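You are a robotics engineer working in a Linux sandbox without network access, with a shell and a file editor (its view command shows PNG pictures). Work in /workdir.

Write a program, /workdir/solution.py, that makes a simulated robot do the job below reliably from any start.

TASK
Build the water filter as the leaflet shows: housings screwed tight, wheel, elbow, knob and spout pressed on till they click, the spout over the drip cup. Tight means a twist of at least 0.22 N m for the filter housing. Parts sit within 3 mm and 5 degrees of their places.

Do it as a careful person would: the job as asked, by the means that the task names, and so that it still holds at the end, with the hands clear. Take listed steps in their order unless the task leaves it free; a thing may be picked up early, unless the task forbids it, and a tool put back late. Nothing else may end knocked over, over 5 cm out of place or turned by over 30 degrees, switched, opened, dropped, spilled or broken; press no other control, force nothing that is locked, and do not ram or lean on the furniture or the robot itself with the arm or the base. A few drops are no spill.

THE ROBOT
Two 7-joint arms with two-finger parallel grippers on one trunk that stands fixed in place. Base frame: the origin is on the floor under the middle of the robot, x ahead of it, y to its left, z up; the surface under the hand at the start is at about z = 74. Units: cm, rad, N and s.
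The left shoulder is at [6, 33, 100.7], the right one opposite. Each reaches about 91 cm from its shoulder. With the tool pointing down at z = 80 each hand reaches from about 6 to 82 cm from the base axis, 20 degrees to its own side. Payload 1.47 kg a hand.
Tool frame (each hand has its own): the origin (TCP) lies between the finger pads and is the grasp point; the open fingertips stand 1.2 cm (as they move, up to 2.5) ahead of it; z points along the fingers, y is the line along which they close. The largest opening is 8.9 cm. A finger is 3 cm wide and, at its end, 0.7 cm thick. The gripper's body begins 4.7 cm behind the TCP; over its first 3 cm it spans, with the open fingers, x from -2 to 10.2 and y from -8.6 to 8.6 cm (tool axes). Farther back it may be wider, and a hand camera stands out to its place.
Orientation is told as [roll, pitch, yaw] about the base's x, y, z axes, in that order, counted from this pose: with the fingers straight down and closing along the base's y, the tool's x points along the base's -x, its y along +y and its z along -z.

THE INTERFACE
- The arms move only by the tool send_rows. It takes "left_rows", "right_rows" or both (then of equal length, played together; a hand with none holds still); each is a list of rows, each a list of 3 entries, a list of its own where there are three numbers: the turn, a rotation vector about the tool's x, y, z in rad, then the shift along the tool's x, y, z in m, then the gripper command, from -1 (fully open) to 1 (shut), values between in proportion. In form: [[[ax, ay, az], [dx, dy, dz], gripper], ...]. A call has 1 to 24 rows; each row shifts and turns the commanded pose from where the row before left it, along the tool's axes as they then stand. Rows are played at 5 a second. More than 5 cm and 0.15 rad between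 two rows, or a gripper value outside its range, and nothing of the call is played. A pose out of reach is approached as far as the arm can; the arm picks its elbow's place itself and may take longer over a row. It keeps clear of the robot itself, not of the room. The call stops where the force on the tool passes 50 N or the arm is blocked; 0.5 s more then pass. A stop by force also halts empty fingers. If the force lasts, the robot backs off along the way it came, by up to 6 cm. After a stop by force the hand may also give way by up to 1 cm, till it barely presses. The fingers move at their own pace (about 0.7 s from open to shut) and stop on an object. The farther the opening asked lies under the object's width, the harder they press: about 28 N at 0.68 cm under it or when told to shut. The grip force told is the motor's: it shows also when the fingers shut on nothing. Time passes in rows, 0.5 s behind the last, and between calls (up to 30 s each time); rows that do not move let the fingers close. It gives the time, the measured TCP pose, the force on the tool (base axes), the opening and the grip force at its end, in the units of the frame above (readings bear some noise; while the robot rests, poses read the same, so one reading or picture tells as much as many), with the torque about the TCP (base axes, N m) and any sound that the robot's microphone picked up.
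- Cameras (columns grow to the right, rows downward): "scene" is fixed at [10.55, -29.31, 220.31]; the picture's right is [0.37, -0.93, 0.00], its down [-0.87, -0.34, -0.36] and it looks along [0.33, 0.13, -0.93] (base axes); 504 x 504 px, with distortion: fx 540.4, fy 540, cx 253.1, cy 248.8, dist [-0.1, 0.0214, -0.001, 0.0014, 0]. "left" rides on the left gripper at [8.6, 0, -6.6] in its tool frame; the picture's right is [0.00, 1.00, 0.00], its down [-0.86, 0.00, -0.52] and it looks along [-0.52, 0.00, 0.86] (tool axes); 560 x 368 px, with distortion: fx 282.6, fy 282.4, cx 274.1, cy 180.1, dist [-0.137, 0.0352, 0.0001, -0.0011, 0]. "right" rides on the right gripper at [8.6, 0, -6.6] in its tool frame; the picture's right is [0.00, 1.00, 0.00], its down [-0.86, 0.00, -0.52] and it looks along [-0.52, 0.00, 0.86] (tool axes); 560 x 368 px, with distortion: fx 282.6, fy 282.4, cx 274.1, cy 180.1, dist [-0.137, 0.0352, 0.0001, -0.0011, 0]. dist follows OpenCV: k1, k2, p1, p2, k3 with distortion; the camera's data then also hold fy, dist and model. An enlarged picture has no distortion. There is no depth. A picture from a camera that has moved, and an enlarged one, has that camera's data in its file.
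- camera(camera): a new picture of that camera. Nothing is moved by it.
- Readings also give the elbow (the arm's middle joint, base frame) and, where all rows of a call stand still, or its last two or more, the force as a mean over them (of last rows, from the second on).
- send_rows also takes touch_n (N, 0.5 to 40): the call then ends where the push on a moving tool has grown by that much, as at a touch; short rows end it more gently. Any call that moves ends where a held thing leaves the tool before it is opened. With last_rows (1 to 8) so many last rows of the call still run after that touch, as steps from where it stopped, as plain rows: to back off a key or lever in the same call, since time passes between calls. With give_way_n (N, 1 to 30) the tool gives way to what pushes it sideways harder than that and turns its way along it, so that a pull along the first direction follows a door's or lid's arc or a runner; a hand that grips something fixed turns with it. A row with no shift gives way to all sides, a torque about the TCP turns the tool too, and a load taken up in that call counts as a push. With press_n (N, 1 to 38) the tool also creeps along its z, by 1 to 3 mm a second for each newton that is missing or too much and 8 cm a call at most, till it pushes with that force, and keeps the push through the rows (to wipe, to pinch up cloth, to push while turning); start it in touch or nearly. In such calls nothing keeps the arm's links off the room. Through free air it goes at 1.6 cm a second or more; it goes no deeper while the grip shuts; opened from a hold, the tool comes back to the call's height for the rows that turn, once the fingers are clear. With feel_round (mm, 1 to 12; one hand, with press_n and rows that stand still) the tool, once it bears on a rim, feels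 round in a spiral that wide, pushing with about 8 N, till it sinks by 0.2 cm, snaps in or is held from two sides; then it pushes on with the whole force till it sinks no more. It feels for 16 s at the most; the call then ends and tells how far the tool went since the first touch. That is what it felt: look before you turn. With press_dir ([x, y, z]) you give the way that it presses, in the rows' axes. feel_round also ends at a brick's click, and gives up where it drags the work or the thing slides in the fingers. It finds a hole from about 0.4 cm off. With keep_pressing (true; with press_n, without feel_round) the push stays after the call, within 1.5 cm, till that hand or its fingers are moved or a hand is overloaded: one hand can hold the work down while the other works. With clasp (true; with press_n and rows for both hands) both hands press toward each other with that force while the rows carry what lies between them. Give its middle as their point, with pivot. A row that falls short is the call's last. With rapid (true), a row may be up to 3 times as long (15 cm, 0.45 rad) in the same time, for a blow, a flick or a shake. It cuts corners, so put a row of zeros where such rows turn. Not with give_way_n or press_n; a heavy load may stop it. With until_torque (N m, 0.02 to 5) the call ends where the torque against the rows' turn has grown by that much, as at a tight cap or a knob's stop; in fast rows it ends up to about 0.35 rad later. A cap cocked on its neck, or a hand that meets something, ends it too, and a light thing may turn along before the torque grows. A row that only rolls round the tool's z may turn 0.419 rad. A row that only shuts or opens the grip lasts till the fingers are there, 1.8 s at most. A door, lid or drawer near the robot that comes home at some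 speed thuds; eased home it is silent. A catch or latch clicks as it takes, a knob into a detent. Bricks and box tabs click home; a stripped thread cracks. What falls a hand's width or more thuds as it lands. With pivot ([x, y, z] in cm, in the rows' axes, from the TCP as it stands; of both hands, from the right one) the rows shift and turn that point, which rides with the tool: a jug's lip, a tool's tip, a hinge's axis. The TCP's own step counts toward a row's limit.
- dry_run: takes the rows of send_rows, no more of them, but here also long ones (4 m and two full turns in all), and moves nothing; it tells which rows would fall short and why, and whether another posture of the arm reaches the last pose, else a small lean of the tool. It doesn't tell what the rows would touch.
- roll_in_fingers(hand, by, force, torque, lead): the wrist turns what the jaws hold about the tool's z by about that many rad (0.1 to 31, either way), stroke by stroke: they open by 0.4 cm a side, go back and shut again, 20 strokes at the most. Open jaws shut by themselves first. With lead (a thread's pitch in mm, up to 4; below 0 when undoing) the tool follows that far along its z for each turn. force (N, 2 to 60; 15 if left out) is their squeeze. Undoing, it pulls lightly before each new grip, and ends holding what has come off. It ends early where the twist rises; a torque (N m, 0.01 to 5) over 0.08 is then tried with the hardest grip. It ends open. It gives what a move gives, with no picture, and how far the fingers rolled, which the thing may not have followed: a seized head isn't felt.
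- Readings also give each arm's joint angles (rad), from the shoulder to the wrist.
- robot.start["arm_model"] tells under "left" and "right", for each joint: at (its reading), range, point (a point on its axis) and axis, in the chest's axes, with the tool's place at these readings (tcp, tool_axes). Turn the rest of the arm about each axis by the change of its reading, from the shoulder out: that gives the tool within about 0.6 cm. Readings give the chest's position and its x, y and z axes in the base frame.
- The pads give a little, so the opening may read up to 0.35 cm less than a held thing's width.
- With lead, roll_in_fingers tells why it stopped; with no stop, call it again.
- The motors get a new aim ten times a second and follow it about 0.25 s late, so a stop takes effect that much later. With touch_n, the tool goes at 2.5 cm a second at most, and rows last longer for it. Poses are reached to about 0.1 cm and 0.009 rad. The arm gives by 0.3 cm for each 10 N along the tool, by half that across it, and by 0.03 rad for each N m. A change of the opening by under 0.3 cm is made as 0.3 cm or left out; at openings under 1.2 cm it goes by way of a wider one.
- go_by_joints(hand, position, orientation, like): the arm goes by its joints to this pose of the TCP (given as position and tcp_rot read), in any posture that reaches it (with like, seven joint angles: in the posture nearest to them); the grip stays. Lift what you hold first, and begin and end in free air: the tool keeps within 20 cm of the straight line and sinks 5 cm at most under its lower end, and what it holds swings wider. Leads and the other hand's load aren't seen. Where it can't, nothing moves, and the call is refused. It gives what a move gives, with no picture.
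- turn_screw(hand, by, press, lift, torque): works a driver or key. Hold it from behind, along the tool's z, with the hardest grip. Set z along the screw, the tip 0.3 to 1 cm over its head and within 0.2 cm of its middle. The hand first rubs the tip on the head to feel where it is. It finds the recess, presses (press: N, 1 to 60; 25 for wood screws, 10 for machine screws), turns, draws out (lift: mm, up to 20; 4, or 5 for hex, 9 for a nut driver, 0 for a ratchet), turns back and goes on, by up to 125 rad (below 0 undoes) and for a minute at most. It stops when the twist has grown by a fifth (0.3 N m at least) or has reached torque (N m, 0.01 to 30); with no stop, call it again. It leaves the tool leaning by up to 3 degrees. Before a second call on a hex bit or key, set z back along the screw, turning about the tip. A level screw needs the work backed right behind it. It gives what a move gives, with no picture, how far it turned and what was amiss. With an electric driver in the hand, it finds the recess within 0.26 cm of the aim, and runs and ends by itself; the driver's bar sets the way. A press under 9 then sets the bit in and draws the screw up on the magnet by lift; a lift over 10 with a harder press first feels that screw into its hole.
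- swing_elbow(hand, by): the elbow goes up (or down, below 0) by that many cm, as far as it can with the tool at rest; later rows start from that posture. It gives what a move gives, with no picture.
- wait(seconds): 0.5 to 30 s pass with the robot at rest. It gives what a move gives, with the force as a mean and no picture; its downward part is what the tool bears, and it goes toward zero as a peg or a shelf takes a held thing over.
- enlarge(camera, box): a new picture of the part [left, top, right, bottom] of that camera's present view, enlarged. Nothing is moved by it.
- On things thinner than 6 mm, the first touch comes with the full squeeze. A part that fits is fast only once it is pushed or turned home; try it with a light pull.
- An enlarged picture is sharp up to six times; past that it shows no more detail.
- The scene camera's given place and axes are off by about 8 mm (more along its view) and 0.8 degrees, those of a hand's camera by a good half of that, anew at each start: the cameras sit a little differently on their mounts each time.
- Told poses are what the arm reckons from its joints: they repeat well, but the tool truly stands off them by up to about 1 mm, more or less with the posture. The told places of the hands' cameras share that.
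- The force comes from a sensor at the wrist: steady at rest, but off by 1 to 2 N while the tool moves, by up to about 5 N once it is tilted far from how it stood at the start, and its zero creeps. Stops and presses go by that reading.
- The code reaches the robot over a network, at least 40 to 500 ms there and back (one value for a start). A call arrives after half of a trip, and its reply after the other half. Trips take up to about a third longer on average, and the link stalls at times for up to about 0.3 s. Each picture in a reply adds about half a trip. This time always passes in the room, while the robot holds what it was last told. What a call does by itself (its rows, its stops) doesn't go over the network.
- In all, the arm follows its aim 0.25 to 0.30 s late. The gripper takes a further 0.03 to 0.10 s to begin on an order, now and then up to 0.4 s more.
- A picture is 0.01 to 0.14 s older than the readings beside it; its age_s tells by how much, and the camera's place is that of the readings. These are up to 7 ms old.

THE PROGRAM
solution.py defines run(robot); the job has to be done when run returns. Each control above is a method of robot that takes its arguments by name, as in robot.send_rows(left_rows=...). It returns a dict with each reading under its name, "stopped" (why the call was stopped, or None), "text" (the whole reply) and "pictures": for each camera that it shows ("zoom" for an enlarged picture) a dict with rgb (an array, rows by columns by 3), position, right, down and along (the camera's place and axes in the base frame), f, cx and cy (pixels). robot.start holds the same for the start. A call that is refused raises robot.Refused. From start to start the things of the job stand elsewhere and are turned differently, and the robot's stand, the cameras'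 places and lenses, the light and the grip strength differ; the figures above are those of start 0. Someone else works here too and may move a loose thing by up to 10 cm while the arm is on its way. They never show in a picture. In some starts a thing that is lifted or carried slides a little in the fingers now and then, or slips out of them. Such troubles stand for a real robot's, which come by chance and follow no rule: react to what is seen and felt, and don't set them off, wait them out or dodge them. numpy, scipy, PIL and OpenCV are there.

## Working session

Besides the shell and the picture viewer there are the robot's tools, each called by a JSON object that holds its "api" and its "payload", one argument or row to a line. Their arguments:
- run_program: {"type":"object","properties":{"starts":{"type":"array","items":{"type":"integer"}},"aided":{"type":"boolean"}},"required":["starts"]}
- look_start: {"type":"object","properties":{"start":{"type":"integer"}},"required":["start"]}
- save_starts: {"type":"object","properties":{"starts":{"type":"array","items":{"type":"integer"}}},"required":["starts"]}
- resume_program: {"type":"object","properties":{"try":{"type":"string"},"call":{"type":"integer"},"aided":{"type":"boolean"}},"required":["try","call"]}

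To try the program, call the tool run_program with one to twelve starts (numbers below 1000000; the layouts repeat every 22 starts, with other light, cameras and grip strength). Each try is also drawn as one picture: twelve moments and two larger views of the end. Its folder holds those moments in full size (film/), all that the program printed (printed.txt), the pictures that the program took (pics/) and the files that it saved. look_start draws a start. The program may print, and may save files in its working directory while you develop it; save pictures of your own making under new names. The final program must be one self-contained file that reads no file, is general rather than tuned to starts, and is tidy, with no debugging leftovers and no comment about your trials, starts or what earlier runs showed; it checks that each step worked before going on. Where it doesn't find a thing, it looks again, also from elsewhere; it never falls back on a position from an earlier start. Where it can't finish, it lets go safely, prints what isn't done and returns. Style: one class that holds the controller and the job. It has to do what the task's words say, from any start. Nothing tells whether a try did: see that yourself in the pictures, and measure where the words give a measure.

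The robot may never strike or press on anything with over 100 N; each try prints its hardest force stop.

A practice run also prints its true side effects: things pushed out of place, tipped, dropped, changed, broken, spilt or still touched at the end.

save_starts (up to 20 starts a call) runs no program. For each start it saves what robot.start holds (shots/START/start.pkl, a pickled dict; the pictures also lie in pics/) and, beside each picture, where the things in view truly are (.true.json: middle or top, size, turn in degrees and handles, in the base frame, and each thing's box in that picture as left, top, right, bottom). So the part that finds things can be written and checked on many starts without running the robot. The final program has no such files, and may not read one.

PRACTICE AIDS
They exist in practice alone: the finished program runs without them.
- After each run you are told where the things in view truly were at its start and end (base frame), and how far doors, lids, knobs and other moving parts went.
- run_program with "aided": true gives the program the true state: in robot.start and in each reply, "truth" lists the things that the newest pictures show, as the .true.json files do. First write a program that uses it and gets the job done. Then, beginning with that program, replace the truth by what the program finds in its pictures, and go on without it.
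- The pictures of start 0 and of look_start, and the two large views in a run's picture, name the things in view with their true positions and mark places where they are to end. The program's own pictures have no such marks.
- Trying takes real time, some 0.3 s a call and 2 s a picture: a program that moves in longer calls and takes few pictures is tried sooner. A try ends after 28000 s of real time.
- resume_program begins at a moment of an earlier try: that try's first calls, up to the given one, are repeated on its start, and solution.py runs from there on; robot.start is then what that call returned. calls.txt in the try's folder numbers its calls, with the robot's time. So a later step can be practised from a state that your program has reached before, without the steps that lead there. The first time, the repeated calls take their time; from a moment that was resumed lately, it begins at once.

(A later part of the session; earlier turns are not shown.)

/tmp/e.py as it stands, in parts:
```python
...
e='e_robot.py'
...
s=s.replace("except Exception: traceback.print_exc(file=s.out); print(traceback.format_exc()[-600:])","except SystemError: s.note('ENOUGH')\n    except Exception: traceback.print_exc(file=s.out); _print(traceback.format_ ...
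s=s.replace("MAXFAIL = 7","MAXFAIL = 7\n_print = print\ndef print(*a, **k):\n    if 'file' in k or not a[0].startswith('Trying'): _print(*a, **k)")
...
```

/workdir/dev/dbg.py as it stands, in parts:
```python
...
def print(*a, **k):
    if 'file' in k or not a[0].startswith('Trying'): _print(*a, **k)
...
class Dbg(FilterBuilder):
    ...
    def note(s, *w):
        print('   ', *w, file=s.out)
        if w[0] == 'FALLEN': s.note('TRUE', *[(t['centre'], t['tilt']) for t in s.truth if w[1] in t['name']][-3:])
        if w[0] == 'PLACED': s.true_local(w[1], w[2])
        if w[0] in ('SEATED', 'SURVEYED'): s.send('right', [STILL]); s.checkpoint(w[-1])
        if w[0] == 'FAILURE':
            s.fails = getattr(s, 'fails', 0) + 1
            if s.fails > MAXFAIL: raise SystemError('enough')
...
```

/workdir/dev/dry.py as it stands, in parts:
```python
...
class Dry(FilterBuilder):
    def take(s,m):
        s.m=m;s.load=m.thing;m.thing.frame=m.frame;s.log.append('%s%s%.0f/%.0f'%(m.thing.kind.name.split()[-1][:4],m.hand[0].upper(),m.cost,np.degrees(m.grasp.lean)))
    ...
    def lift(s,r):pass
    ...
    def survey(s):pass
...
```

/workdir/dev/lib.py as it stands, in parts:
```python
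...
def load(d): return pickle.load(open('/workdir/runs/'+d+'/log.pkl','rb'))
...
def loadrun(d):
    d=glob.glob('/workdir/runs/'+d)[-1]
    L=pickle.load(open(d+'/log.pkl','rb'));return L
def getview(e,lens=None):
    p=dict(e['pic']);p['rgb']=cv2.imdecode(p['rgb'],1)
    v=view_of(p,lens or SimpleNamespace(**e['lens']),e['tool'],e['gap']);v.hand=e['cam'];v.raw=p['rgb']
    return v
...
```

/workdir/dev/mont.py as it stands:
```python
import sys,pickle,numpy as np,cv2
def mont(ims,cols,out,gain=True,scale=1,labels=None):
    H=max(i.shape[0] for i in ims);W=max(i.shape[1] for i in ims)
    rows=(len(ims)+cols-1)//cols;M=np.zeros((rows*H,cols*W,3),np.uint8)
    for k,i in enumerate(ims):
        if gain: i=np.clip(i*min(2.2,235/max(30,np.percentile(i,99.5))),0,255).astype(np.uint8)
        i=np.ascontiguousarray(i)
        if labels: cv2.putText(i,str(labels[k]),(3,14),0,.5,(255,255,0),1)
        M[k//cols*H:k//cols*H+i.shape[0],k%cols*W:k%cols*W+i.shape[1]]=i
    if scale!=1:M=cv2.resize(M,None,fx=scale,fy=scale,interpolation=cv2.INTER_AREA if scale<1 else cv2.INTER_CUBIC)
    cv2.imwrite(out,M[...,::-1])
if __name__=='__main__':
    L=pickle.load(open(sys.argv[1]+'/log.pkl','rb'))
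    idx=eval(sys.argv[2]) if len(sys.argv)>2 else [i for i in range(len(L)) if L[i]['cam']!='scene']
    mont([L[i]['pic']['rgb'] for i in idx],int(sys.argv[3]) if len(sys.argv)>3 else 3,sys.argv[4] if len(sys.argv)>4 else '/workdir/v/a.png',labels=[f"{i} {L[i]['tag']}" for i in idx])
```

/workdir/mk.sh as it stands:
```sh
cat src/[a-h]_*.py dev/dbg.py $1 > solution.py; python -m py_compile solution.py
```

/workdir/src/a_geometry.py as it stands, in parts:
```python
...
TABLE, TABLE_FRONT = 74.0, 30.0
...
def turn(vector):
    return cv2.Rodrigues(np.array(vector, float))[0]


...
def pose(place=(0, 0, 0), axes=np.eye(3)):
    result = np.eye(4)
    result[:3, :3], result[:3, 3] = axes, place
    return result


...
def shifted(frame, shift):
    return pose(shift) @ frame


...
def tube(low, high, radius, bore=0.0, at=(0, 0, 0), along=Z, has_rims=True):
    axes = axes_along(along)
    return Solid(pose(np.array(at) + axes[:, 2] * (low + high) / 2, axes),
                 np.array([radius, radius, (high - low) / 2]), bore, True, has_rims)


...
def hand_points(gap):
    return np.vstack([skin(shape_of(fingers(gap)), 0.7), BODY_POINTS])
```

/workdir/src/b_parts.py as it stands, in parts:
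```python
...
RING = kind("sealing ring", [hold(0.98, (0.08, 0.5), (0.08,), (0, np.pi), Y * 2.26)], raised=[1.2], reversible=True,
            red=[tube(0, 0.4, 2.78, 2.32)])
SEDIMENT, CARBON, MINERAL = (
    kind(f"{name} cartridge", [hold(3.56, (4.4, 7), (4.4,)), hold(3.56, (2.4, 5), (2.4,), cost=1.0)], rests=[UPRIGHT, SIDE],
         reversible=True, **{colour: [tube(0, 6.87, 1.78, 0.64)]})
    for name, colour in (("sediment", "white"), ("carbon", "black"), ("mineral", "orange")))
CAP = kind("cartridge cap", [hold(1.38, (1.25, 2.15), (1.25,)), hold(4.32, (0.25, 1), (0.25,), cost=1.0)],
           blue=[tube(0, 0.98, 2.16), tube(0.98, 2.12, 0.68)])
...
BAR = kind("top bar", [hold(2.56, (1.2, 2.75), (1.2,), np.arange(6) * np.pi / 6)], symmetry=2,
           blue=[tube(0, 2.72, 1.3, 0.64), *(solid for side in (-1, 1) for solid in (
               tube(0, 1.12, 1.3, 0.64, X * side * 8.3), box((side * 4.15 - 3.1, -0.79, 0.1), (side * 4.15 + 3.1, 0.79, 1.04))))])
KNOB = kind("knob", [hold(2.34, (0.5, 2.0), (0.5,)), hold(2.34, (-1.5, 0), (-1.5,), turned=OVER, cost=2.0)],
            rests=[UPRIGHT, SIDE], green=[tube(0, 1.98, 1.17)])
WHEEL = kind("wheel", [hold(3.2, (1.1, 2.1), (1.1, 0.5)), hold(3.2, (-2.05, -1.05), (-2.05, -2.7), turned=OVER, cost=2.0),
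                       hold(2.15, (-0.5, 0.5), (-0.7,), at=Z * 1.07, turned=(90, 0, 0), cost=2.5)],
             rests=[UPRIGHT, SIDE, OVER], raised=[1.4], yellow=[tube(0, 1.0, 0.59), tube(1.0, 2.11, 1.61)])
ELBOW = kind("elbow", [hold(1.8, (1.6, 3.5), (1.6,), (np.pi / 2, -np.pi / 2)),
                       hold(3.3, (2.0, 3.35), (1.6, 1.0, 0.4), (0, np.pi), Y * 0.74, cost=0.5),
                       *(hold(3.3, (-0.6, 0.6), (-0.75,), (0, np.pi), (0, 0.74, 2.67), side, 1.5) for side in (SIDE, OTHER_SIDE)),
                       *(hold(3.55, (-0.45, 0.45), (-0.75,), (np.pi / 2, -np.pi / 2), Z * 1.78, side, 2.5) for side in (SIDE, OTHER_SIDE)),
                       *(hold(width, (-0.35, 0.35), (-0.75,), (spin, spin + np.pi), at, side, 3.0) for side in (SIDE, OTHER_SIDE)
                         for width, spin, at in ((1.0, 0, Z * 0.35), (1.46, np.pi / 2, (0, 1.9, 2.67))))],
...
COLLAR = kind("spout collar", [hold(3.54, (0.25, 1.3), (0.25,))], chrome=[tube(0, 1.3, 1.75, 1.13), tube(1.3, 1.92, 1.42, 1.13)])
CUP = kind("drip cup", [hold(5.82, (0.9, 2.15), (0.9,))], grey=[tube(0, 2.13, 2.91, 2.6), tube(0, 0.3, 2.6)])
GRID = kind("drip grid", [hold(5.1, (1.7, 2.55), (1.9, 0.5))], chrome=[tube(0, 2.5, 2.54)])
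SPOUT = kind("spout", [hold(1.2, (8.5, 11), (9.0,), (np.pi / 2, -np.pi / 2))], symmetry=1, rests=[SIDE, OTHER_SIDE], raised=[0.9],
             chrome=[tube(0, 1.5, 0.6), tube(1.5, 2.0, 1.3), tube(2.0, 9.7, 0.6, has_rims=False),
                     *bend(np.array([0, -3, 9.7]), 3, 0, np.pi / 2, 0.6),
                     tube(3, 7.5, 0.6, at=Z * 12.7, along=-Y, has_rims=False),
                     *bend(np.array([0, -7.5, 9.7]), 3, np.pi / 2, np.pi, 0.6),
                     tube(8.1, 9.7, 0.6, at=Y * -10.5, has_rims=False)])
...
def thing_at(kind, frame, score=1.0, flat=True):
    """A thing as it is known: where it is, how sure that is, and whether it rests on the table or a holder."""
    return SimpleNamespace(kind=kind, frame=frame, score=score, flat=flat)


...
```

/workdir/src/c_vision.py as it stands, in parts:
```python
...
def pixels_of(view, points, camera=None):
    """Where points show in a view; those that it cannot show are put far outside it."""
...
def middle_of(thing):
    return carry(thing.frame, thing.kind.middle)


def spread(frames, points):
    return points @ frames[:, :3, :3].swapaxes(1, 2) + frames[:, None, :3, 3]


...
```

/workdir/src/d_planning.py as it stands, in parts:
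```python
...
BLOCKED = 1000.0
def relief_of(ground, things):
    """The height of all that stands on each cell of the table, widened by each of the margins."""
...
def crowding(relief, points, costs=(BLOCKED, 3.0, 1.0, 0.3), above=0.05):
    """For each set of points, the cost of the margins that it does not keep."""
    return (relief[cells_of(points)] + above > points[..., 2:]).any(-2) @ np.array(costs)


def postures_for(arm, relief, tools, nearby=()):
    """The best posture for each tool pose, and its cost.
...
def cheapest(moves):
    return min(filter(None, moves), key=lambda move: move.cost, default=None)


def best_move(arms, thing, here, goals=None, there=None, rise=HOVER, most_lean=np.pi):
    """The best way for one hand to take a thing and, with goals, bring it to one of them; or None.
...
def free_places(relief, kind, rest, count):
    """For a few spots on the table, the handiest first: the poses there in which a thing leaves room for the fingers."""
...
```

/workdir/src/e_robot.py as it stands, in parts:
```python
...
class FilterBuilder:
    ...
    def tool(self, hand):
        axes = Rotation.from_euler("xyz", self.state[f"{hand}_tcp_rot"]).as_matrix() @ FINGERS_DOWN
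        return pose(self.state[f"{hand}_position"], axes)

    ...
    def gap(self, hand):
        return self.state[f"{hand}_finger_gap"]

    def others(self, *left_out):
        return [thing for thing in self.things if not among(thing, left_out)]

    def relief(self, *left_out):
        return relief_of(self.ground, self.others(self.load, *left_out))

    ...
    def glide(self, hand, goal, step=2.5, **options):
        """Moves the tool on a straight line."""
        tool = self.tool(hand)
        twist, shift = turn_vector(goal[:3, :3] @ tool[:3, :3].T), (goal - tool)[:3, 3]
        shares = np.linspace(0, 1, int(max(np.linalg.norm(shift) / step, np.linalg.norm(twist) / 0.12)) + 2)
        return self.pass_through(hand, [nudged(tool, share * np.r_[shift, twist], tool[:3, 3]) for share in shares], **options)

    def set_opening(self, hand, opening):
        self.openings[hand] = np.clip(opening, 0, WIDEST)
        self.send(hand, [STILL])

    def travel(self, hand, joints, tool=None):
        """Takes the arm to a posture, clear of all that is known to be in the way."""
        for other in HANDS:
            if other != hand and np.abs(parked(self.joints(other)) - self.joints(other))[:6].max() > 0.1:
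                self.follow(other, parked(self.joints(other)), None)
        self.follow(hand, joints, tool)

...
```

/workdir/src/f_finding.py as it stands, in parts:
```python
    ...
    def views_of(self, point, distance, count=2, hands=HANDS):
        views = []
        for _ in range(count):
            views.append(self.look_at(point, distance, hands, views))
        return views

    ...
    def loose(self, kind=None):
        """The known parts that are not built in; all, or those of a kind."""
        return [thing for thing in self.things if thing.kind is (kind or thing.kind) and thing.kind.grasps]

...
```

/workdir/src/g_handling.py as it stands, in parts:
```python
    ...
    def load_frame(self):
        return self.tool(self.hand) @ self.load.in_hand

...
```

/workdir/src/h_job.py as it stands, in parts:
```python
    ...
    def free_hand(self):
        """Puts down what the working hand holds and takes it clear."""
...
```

View /workdir/v/a.png

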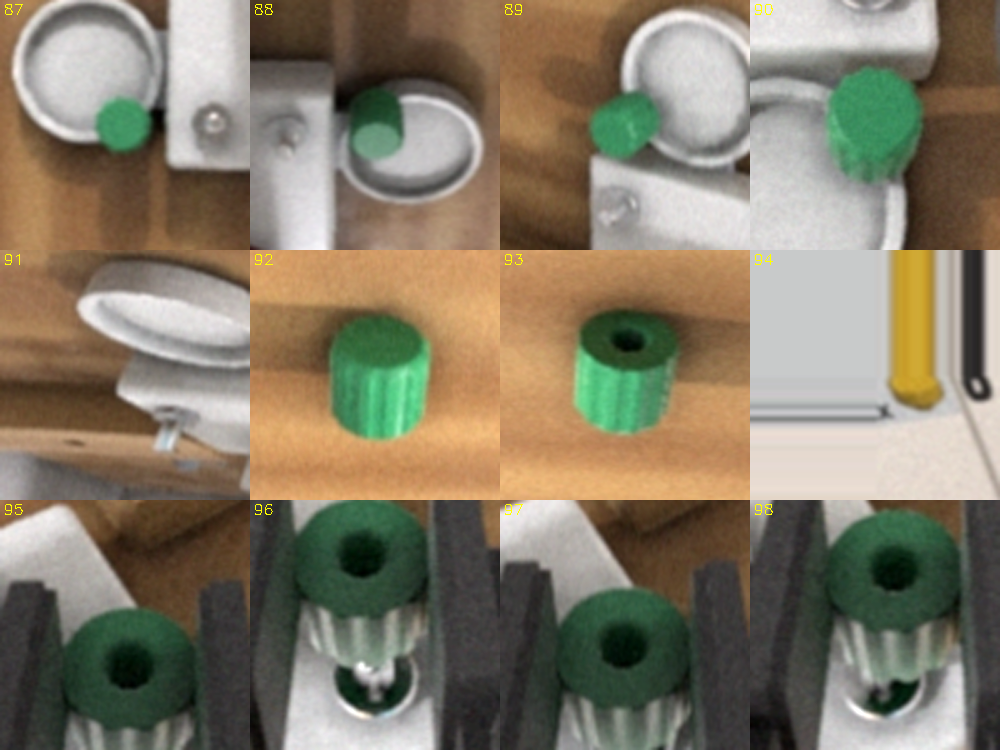

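```bash
cd /workdir && cat > dev/x4.py <<'E'
def main(s):
    s.survey(); rng = np.random.default_rng(int(s.base.frame[0, 3] * 1000)); events = []
    kinds = [CAP, CUP, GRID, COLLAR, KNOB, WHEEL, BAR, CAP, CARBON, RING, CAP, ELBOW, SPOUT]
    done = []
    for kind in kinds:
        try:
            move = cheapest(best_move(s.arms, t, s.relief(t)) for t in s.loose(kind))
            if not move: continue
            thing = move.thing
            s.take(move); s.lift(7)
            spots = free_places(s.relief(), CUP, np.eye(4), 4)
            spots = [q[0][:3, 3] for q in spots if s.arms[s.hand].side * q[0][1, 3] > -15] or [middle_of(thing)]
            p = spots[0] * (1, 1, 0) + Z * (TABLE + rng.uniform(13, 17))
            tools = np.array([pose(p, turn(turn(Z * rng.uniform(0, 7)) @ X * rng.uniform(1.4, 2.0)) @ turn(Z * rng.uniform(0, 7)) @ s.tool(s.hand)[:3, :3]) for _ in range(150)])
            tools = tools[np.abs(tools[:, 2, 1]) < .5]
            r = s.relief(); j, c = postures_for(s.arms[s.hand], r, tools)
            c = c + crowding(r, spread(tools, hand_points(6.0)), (0, 0, BLOCKED, 5), 1.5)
            if c.min() < BLOCKED: s.travel(s.hand, j[c.argmin()])
            p = middle_of(thing_at(kind, s.load_frame()))
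            s.set_opening(s.hand, min(s.gap(s.hand) + 3, 8.8)); s.things = s.others(thing); s.load = None
            s.glide(s.hand, shifted(s.tool(s.hand), 5 * Z))
            first = len(s.pics); s.views_of(p * (1, 1, 0) + Z * (TABLE + 3), 31, 3)
            name = kind.name.split()[-1] if kind not in (CARBON, SPOUT) else 'carbon' if kind is CARBON else 'filter spout'
            known = [middle_of(t) for t in s.loose(kind)] + [d for n, d in done if n == name]
            ts = [t for e in s.pics[first:] for t in e['truth'] or [] if name in t['name'] and all(np.linalg.norm(np.subtract(t['centre'], k)[:2]) > 1.5 for k in known)]
            s.note('DROP', kind.name, p, first, ts[-1:] and (ts[-1]['centre'], ts[-1]['tilt']))
            events.append(dict(kind=kind.name, p=p, first=first, truth=ts[-1:], ground=None))
            if ts:
                c = np.array(ts[-1]['centre']); done.append((name, c))
                g = thing_at(globals()['kind']('blob', grey=[tube(0, 5, 3.2 if kind not in (BAR, SPOUT) else 10)]), pose((*c[:2], TABLE)))
                s.ground = np.maximum(s.ground, relief_of(s.ground * 0, [g])[..., 0])
        except Failure as e:
            s.note('failed', e)
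            try: s.free_hand()
            except Failure: pass
    pickle.dump(events, open('events.pkl', 'wb'))
E
sed -i 's/kind not in (CARBON, SPOUT)/not among(kind, (CARBON, SPOUT))/; s/kind not in (BAR, SPOUT)/not among(kind, (BAR, SPOUT))/' dev/x4.py; sh mk.sh dev/x4.py
```

```text
(no output)
```

{"api": "run_program", "payload": {
  "starts": [30,31,32,33,34,35],
  "aided": true
}}

```text
start 30: the program ran to its end; ended at 513 s after 272 calls; force stops 0; side effects: none; picture: runs/032_start30/film.png
truly, at the start (base frame, cm): water filter base middle [51.7, 0.5, 76.4], turned -1.0 degrees; sealing ring middle [51.0, 37.9, 75.4], turned 102.0 degrees; sediment cartridge middle [87.4, 35.4, 77.5], turned -33.0 degrees; cartridge cap middle [56.6, -38.4, 75.1], turned 8.0 degrees; sealing ring middle [52.7, 30.5, 75.4], turned 102.0 degrees; carbon cartridge middle [64.1, 20.7, 77.5], turned -116.0 degrees; cartridge cap middle [83.1, -33.7, 75.1], turned 87.0 degrees; sealing ring middle [54.3, 23.2, 75.4], turned 102.0 degrees; mineral cartridge middle [61.6, 14.6, 77.5], turned -112.0 degrees; cartridge cap middle [38.3, -41.9, 75.1], turned -94.0 degrees; top bar middle [73.4, -1.3, 75.4], turned -91.0 degrees; spout collar middle [58.6, -15.3, 75.0], turned 12.0 degrees; drip cup middle [91.2, -31.6, 75.1], turned 79.0 degrees; drip grid middle [46.6, -20.8, 75.3], turned -127.0 degrees; filter housing middle [39.4, 24.9, 76.7], turned 141.0 degrees; filter housing middle [63.1, 35.0, 76.7], turned -111.0 degrees
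truly, at the end (base frame, cm): water filter base middle [51.7, 0.5, 76.4], turned -1.0 degrees; sealing ring middle [50.8, 52.2, 75.6], turned 98.0 degrees; sediment cartridge middle [87.4, 35.4, 77.5], turned -33.0 degrees; cartridge cap middle [43.8, -13.0, 75.2], turned -66.0 degrees; sealing ring middle [52.7, 30.5, 75.4], turned 102.0 degrees; carbon cartridge middle [70.3, 22.5, 75.8], turned 94.0 degrees; cartridge cap middle [47.8, -15.7, 75.1], turned -109.0 degrees; sealing ring middle [54.3, 23.2, 75.4], turned 102.0 degrees; mineral cartridge middle [61.4, 14.4, 77.5], turned -111.0 degrees; cartridge cap middle [36.4, -32.4, 75.2], turned 129.0 degrees; top bar middle [73.1, -12.5, 75.4], turned 94.0 degrees; spout collar middle [49.7, -2.4, 75.7], turned 113.0 degrees; drip cup middle [91.2, -31.6, 75.1], turned 79.0 degrees; drip grid middle [46.4, -8.9, 76.5], turned 26.0 degrees; filter housing middle [39.4, 24.9, 76.7], turned 141.0 degrees; filter housing middle [63.1, 35.0, 76.7], turned -111.0 degrees

start 31: the program ran to its end; ended at 641 s after 309 calls; force stops 0; side effects: wf core1 on the floor; picture: runs/032_start31/film.png
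truly, at the start (base frame, cm): water filter base middle [60.7, -3.5, 76.4], turned -92.0 degrees; sealing ring middle [56.0, 36.4, 75.4], turned 103.0 degrees; sediment cartridge middle [49.0, 31.8, 77.5], turned 105.0 degrees; cartridge cap middle [80.7, -32.6, 75.1], turned -126.0 degrees; sealing ring middle [57.7, 29.1, 75.4], turned 103.0 degrees; carbon cartridge middle [41.9, 6.4, 77.5], turned 17.0 degrees; cartridge cap middle [55.5, -26.7, 75.1], turned 142.0 degrees; sealing ring middle [59.3, 21.8, 75.4], turned 103.0 degrees; mineral cartridge middle [46.5, 16.0, 77.5], turned -50.0 degrees; cartridge cap middle [60.7, -35.4, 75.1], turned 100.0 degrees; top bar middle [75.8, -5.2, 75.4], turned -92.0 degrees; spout collar middle [44.3, -3.5, 75.0], turned -20.0 degrees; drip cup middle [33.6, -22.0, 75.1], turned -12.0 degrees; drip grid middle [42.8, -35.8, 75.3], turned 92.0 degrees; filter housing middle [69.8, 24.6, 76.7], turned -133.0 degrees; filter housing middle [74.6, 36.7, 76.7], turned 159.0 degrees
truly, at the end (base frame, cm): water filter base middle [60.7, -3.5, 76.4], turned -92.0 degrees; sealing ring middle [56.0, 36.4, 75.4], turned 103.0 degrees; sediment cartridge middle [49.0, 31.8, 77.5], turned 105.0 degrees; cartridge cap middle [37.7, 11.4, 75.4], turned 16.0 degrees; sealing ring middle [57.9, 29.1, 75.4], turned 103.0 degrees; cartridge cap middle [45.0, -25.1, 75.2], turned -21.0 degrees; sealing ring middle [35.0, 15.0, 74.2], turned 103.0 degrees; mineral cartridge middle [46.5, 16.0, 77.5], turned -50.0 degrees; cartridge cap middle [51.0, 2.1, 75.1], turned -128.0 degrees; top bar middle [52.4, -2.5, 75.3], turned 137.0 degrees; spout collar middle [38.6, -4.9, 75.0], turned -11.0 degrees; drip cup middle [21.2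, -46.7, 76.9], turned 81.0 degrees; drip grid middle [38.1, -15.2, 76.5], turned 110.0 degrees; filter housing middle [69.8, 24.6, 76.7], turned -133.0 degrees; filter housing middle [74.6, 36.7, 76.7], turned 159.0 degrees; filter housing middle [74.9, 10.4, 76.7], turned 111.0 degrees

start 32: the program ran to its end; ended at 519 s after 287 calls; force stops 0; side effects: none; picture: runs/032_start32/film.png
truly, at the start (base frame, cm): water filter base middle [49.5, 1.7, 76.4], turned -172.0 degrees; sealing ring middle [60.8, 31.5, 75.4], turned 68.0 degrees; sediment cartridge middle [74.0, 9.2, 77.5], turned 4.0 degrees; cartridge cap middle [66.0, -13.3, 75.1], turned -150.0 degrees; sealing ring middle [58.0, 24.6, 75.4], turned 68.0 degrees; carbon cartridge middle [72.2, 36.3, 77.5], turned 15.0 degrees; cartridge cap middle [84.1, -33.6, 75.1], turned -143.0 degrees; sealing ring middle [55.3, 17.6, 75.4], turned 68.0 degrees; mineral cartridge middle [45.7, 22.9, 77.5], turned -135.0 degrees; cartridge cap middle [90.3, -43.3, 75.1], turned -47.0 degrees; top bar middle [74.7, -6.6, 75.4], turned -77.0 degrees; spout collar middle [53.0, -17.5, 75.0], turned -96.0 degrees; drip cup middle [48.0, -43.1, 75.1], turned 97.0 degrees; drip grid middle [56.2, -36.9, 75.3], turned -166.0 degrees; filter housing middle [43.1, 34.8, 76.7], turned 115.0 degrees; filter housing middle [74.9, 25.1, 76.7], turned 83.0 degrees
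truly, at the end (base frame, cm): water filter base middle [49.5, 1.7, 76.4], turned -172.0 degrees; sealing ring middle [60.8, 31.5, 75.4], turned 68.0 degrees; sediment cartridge middle [74.0, 9.2, 77.5], turned 4.0 degrees; cartridge cap middle [40.3, 7.3, 75.1], turned -108.0 degrees; sealing ring middle [44.4, -4.4, 78.2], turned -157.0 degrees; carbon cartridge middle [64.2, 15.5, 75.8], turned 15.0 degrees; cartridge cap middle [35.3, -32.8, 75.1], turned -95.0 degrees; sealing ring middle [55.3, 17.6, 75.4], turned 68.0 degrees; mineral cartridge middle [45.7, 22.9, 77.5], turned -135.0 degrees; cartridge cap middle [58.5, -40.1, 75.1], turned 9.0 degrees; top bar middle [54.3, -17.7, 75.4], turned -40.0 degrees; spout collar middle [34.2, 21.9, 75.0], turned 74.0 degrees; drip cup middle [44.8, -47.1, 76.9], turned -136.0 degrees; drip grid middle [35.3, -18.2, 75.3], turned 88.0 degrees; filter housing middle [43.1, 34.8, 76.7], turned 115.0 degrees; filter housing middle [74.9, 25.1, 76.7], turned 83.0 degrees

start 33: the program ran to its end; ended at 502 s after 266 calls; force stops 0; side effects: wf grid is still touched; picture: runs/032_start33/film.png
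truly, at the start (base frame, cm): water filter base middle [62.6, -8.4, 76.4], turned 97.0 degrees; sealing ring middle [43.1, 30.2, 75.4], turned 107.0 degrees; sediment cartridge middle [75.1, 17.9, 77.5], turned -129.0 degrees; cartridge cap middle [35.5, -16.4, 75.1], turned -32.0 degrees; sealing ring middle [45.2, 23.0, 75.4], turned 107.0 degrees; carbon cartridge middle [40.0, -7.5, 77.5], turned 85.0 degrees; cartridge cap middle [64.3, -34.3, 75.1], turned -21.0 degrees; sealing ring middle [47.4, 15.9, 75.4], turned 107.0 degrees; mineral cartridge middle [61.8, 36.2, 77.5], turned 175.0 degrees; cartridge cap middle [58.0, -46.0, 75.1], turned -35.0 degrees; top bar middle [75.4, -8.5, 75.4], turned -90.0 degrees; spout collar middle [83.7, -44.3, 75.0], turned 168.0 degrees; drip cup middle [55.4, -36.5, 75.1], turned -167.0 degrees; drip grid middle [46.9, -42.1, 75.3], turned -126.0 degrees; filter housing middle [88.3, 29.2, 76.7], turned 145.0 degrees; filter housing middle [65.1, 22.7, 76.7], turned 79.0 degrees
truly, at the end (base frame, cm): water filter base middle [62.6, -8.4, 76.4], turned 97.0 degrees; sealing ring middle [34.7, 1.6, 74.2], turned 20.0 degrees; sediment cartridge middle [75.1, 17.9, 77.5], turned -129.0 degrees; cartridge cap middle [42.2, -15.0, 75.1], turned -20.0 degrees; sealing ring middle [45.2, 23.1, 75.4], turned 107.0 degrees; carbon cartridge middle [58.4, 30.7, 75.8], turned -179.0 degrees; cartridge cap middle [57.1, -31.1, 75.1], turned -20.0 degrees; sealing ring middle [47.4, 15.9, 75.4], turned 107.0 degrees; mineral cartridge middle [61.8, 36.3, 77.5], turned 175.0 degrees; cartridge cap middle [45.3, -30.2, 75.1], turned 72.0 degrees; top bar middle [46.1, 3.7, 75.3], turned 51.0 degrees; spout collar middle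 [43.5, -7.2, 75.7], turned 18.0 degrees; drip cup middle [38.8, 7.4, 75.1], turned 163.0 degrees; drip grid middle [17.9, 13.3, 75.6], turned -180.0 degrees; filter housing middle [88.3, 29.2, 76.7], turned 145.0 degrees; filter housing middle [65.1, 22.7, 76.7], turned 79.0 degrees

start 34: the program ran to its end; ended at 441 s after 247 calls; force stops 0; side effects: wf dial on the floor; picture: runs/032_start34/film.png
truly, at the start (base frame, cm): water filter base middle [52.1, -0.1, 76.4], turned 180.0 degrees; sealing ring middle [57.8, 35.9, 75.4], turned 98.0 degrees; sediment cartridge middle [69.2, 26.5, 77.5], turned 81.0 degrees; cartridge cap middle [44.6, -34.3, 75.1], turned -156.0 degrees; sealing ring middle [58.9, 28.5, 75.4], turned 98.0 degrees; carbon cartridge middle [39.0, 16.1, 77.5], turned -72.0 degrees; cartridge cap middle [50.0, -15.4, 75.1], turned -107.0 degrees; sealing ring middle [60.0, 21.1, 75.4], turned 98.0 degrees; mineral cartridge middle [37.0, 38.3, 77.5], turned 70.0 degrees; cartridge cap middle [79.8, -43.1, 75.1], turned -150.0 degrees; top bar middle [73.5, -1.9, 75.4], turned -87.0 degrees; spout collar middle [54.9, -37.0, 75.0], turned 59.0 degrees; drip cup middle [45.5, -24.4, 75.1], turned 169.0 degrees; drip grid middle [69.8, -17.9, 75.3], turned 20.0 degrees; filter housing middle [77.5, 28.6, 76.7], turned 83.0 degrees; filter housing middle [50.8, 12.7, 76.7], turned -1.0 degrees
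truly, at the end (base frame, cm): water filter base middle [52.1, -0.1, 76.4], turned 180.0 degrees; sealing ring middle [58.1, 36.0, 75.4], turned 98.0 degrees; sediment cartridge middle [69.2, 26.5, 77.5], turned 81.0 degrees; cartridge cap middle [25.9, -15.3, 75.2], turned -107.0 degrees; sealing ring middle [74.1, 21.9, 74.2], turned 86.0 degrees; carbon cartridge middle [47.1, -21.3, 75.7], turned 125.0 degrees; cartridge cap middle [50.0, -15.4, 75.1], turned -104.0 degrees; sealing ring middle [60.8, 21.8, 75.4], turned 95.0 degrees; mineral cartridge middle [37.0, 38.3, 77.5], turned 70.0 degrees; cartridge cap middle [79.8, -43.1, 75.1], turned -150.0 degrees; top bar middle [48.6, 18.4, 75.4], turned -13.0 degrees; spout collar middle [25.5, 38.4, 75.8], turned 92.0 degrees; drip cup middle [47.4, -26.9, 75.1], turned 161.0 degrees; drip grid middle [36.4, 26.6, 75.3], turned 67.0 degrees; filter housing middle [77.6, 28.6, 76.7], turned -7.0 degrees; filter housing middle [50.7, 9.2, 76.7], turned -91.0 degrees

start 35: the program ran to its end; ended at 593 s after 261 calls; force stops 0; side effects: none; picture: runs/032_start35/film.png
truly, at the start (base frame, cm): water filter base middle [61.4, -3.5, 76.4], turned -90.0 degrees; sealing ring middle [57.6, 39.8, 75.4], turned 103.0 degrees; sediment cartridge middle [48.7, 36.4, 77.5], turned -159.0 degrees; cartridge cap middle [54.6, -28.1, 75.1], turned -179.0 degrees; sealing ring middle [59.3, 32.5, 75.4], turned 103.0 degrees; carbon cartridge middle [38.2, 30.2, 77.5], turned 177.0 degrees; cartridge cap middle [42.0, -17.5, 75.1], turned -60.0 degrees; sealing ring middle [61.0, 25.2, 75.4], turned 103.0 degrees; mineral cartridge middle [43.4, 7.2, 77.5], turned -68.0 degrees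; cartridge cap middle [62.5, -36.6, 75.1], turned 165.0 degrees; top bar middle [73.8, 3.9, 75.4], turned -94.0 degrees; spout collar middle [44.3, -4.2, 75.0], turned -82.0 degrees; drip cup middle [40.6, -28.1, 75.1], turned 14.0 degrees; drip grid middle [46.2, -39.2, 75.3], turned 71.0 degrees; filter housing middle [40.1, 18.2, 76.7], turned -23.0 degrees; filter housing middle [70.1, 22.4, 76.7], turned -85.0 degrees
truly, at the end (base frame, cm): water filter base middle [61.4, -3.5, 76.4], turned -90.0 degrees; sealing ring middle [57.6, 39.8, 75.4], turned 103.0 degrees; sediment cartridge middle [48.7, 36.4, 77.5], turned -159.0 degrees; cartridge cap middle [45.4, 20.2, 76.1], turned -4.0 degrees; sealing ring middle [59.3, 32.5, 75.4], turned 103.0 degrees; carbon cartridge middle [42.1, 25.3, 75.8], turned 10.0 degrees; cartridge cap middle [42.0, -17.5, 75.1], turned -60.0 degrees; sealing ring middle [56.5, 30.7, 75.4], turned 39.0 degrees; mineral cartridge middle [43.3, 7.2, 77.5], turned -68.0 degrees; cartridge cap middle [40.2, -27.1, 75.2], turned -161.0 degrees; top bar middle [44.1, -11.4, 75.4], turned 175.0 degrees; spout collar middle [42.9, 2.1, 75.8], turned 74.0 degrees; drip cup middle [48.5, 7.5, 75.1], turned 101.0 degrees; drip grid middle [37.6, -39.6, 75.3], turned 69.0 degrees; filter housing middle [40.1, 18.2, 76.7], turned -24.0 degrees; filter housing middle [70.1, 22.4, 76.7], turned -85.0 degrees
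```

```bash
cd /workdir/dev && cat > t1.py <<'E'
from lib import *
E=[]
for n in range(30,36):
    L=loadrun('032_start%d'%n)['pics']
    for e in pickle.load(open('/workdir/runs/032_start%d/events.pkl'%n,'rb')):
        if e['truth']:
            t=e['truth'][0];E.append((e['kind'],t['tilt'],n,e,L))
        else: print(n,e['kind'],'lost',end='; ')
E.sort(key=lambda a:a[:3]);ims=[];lab=[]
for k,tilt,n,e,L in E:
    c=np.array(e['truth'][0]['centre']);print(k.split()[-1],tilt,'%.0f'%np.linalg.norm((c-e['p'])[:2]),end=' | ')
    if tilt<20 or k in('carbon cartridge','sealing ring','spout'):continue
    vs=[getview(x) for x in L[e['first']:e['first']+3]];us=[pixels_of(v,c[None])[0] for v in vs];i=np.argmin([np.linalg.norm(u-(280,130)) for u in us])
    w=70 if 'bar' not in k else 180
    ims.append(cv2.resize(cv2.getRectSubPix(vs[i].raw,(w,w),tuple(map(float,us[i].clip(0,600)))),(150,150),interpolation=cv2.INTER_CUBIC));lab.append('%d/%d'%(n,tilt))
mont(ims,9,'/workdir/v/a.png',labels=lab)
E
python t1.py; grep -h -e failed -e Error ../runs/032*/out.txt | sort | uniq -c
```

```text
30 knob lost; 30 wheel lost; 30 spout lost; 31 knob lost; 31 wheel lost; 31 elbow lost; 31 spout lost; 32 knob lost; 32 wheel lost; 32 elbow lost; 32 spout lost; 33 wheel lost; 33 spout lost; 34 wheel lost; 34 spout lost; 35 knob lost; 35 elbow lost; 35 spout lost; cartridge 90 6 | cartridge 90 18 | cartridge 90 6 | cartridge 90 7 | cartridge 90 12 | cartridge 90 2 | cap 0 10 | cap 0 7 | cap 0 2 | cap 0 9 | cap 0 16 | cap 0 11 | cap 0 4 | cap 0 12 | cap 7 9 | cap 100 5 | cap 143 4 | cap 143 8 | cap 144 4 | cap 144 5 | cap 180 4 | cup 0 6 | cup 0 7 | cup 0 4 | cup 90 40 | cup 90 28 | grid 0 7 | grid 90 7 | grid 90 7 | grid 90 34 | grid 180 10 | ring 0 8 | ring 24 4 | ring 150 14 | ring 156 12 | ring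 180 14 | ring 180 15 | collar 0 4 | collar 90 16 | collar 90 59 | collar 111 6 | collar 111 6 | bar 0 10 | bar 0 3 | bar 0 4 | bar 0 1 | bar 90 8 | bar 90 5 |       1     failed the cartridge cap did not come up
      1     failed the elbow is not where it should be
      1     failed the fingers did not close on the drip grid
      1     failed the fingers did not close on the knob
      1     failed the fingers did not close on the spout collar
      1     failed the left arm was stopped on its way
      1     failed the right arm was stopped on its way
```

View /workdir/v/a.png

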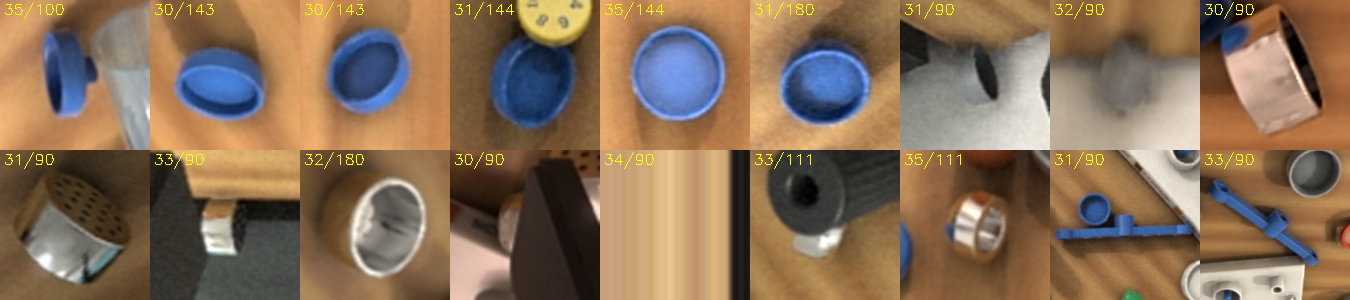

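```bash
cd /workdir && cat > dev/loads.py <<'E'
import sys,glob,re
for f in sorted(glob.glob('/workdir/runs/'+sys.argv[1]+'*/out.txt')):
    L=open(f).read().split('\n');name='';sc={}
    for i,l in enumerate(L):
        if 'TAKE' in l:name=' '.join(l.split()[1:3])
        if l.startswith('    load') and L[i+1].startswith('    load'):
            a,b=([float(x) for x in re.findall(r'-?\d+\.?\d*',q)] for q in (l,L[i+1]))
            c=b if b[6]>a[6]+.04 else a
            if max(map(abs,c[:3]))>.3 or c[6]<.4 or max(map(abs,c[3:6]))>.05:print(f.split('/')[-2][4:],name,[q for q in L[i-3:i] if ' pic ' in q][-1].split()[2],a[6],c)
E
python dev/loads.py 031; python dev/loads.py 030
```

```text
start23 elbow right 95 0.33 [-0.0, -0.0, -0.0, -0.0, -0.0, 0.0, 0.33]
start23 elbow left 99 0.64 [-0.34, 0.0, -0.01, -0.0, 0.0, -0.0, 0.64]
start23 elbow left 100 0.0 [0.2, 0.0, 0.01, 0.0, -0.0, 0.0, 0.0]
start23 wheel right 104 0.24 [0.06, 0.0, -0.0, 0.0, 0.0, -0.0, 0.24]
start24 elbow right 101 0.39 [0.02, 0.0, -0.12, -0.01, -0.06, -0.0, 0.45]
start24 wheel left 108 0.3 [-0.02, -0.0, -0.0, -0.0, 0.01, -0.0, 0.3]
start24 wheel left 109 0.27 [0.08, 0.0, 0.02, -0.0, 0.01, -0.0, 0.27]
start27 spout right 88 0.16 [0.47, -0.62, 0.4, 0.05, 0.04, 0.03, 0.64]
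start27 elbow right 98 0.29 [0.13, 0.01, 0.0, 0.0, -0.0, 0.0, 0.29]
start27 drip grid 113 0.61 [-0.25, -0.01, -0.37, 0.01, -0.03, 0.0, 0.74]
start29 filter housing 71 0.52 [-0.52, 0.07, 0.38, -0.01, -0.08, 0.0, 0.67]
start29 filter housing 72 0.58 [0.11, -0.04, 0.47, 0.0, -0.05, -0.0, 0.63]
start29 knob right 100 0.33 [0.01, -0.01, 0.0, -0.0, -0.0, -0.0, 0.33]
start29 knob right 106 0.32 [-0.38, 0.0, 0.0, -0.0, -0.0, -0.0, 0.32]
start29 knob right 107 0.34 [0.01, 0.0, -0.0, -0.0, -0.0, -0.0, 0.34]
start29 knob right 108 0.34 [0.01, -0.01, -0.0, -0.0, 0.0, -0.0, 0.34]
start29 knob right 110 0.38 [0.02, -0.0, -0.0, -0.0, -0.0, -0.0, 0.38]
start29 knob right 112 0.35 [-0.06, -0.01, -0.01, -0.0, -0.0, -0.0, 0.35]
start29 knob right 118 0.34 [0.14, 0.0, -0.0, -0.0, -0.0, -0.0, 0.34]
start29 knob right 124 0.36 [-0.14, -0.01, -0.01, 0.0, -0.0, 0.0, 0.36]
start29 knob right 130 0.26 [-0.35, -0.0, 0.0, -0.0, -0.0, -0.0, 0.26]
start29 knob right 131 0.34 [-0.07, 0.0, -0.0, -0.0, -0.0, -0.0, 0.34]
start29 knob right 132 0.33 [0.04, -0.0, -0.0, -0.0, -0.0, -0.0, 0.33]
start29 knob right 134 0.33 [0.07, -0.0, -0.0, -0.0, -0.0, -0.0, 0.33]
start29 knob right 135 0.35 [-0.03, -0.01, -0.0, -0.0, -0.0, 0.0, 0.35]
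start29 knob right 136 0.3 [-0.01, -0.01, -0.0, 0.0, -0.0, 0.0, 0.3]
start29 knob right 142 0.36 [0.13, -0.0, -0.0, -0.0, -0.0, -0.0, 0.36]
start29 knob right 148 0.37 [0.19, -0.01, 0.02, -0.0, 0.0, -0.0, 0.37]
start29 knob right 154 0.33 [0.04, 0.0, -0.0, -0.0, -0.0, -0.0, 0.33]
start29 knob right 160 0.32 [-0.0, -0.0, 0.01, -0.0, -0.0, -0.0, 0.32]
start24 elbow right 103 0.43 [-0.04, 0.02, -0.12, -0.0, -0.06, -0.01, 0.52]
start27 sealing ring 17 0.1 [-0.29, 0.01, -0.0, -0.0, 0.0, -0.0, 0.1]
```

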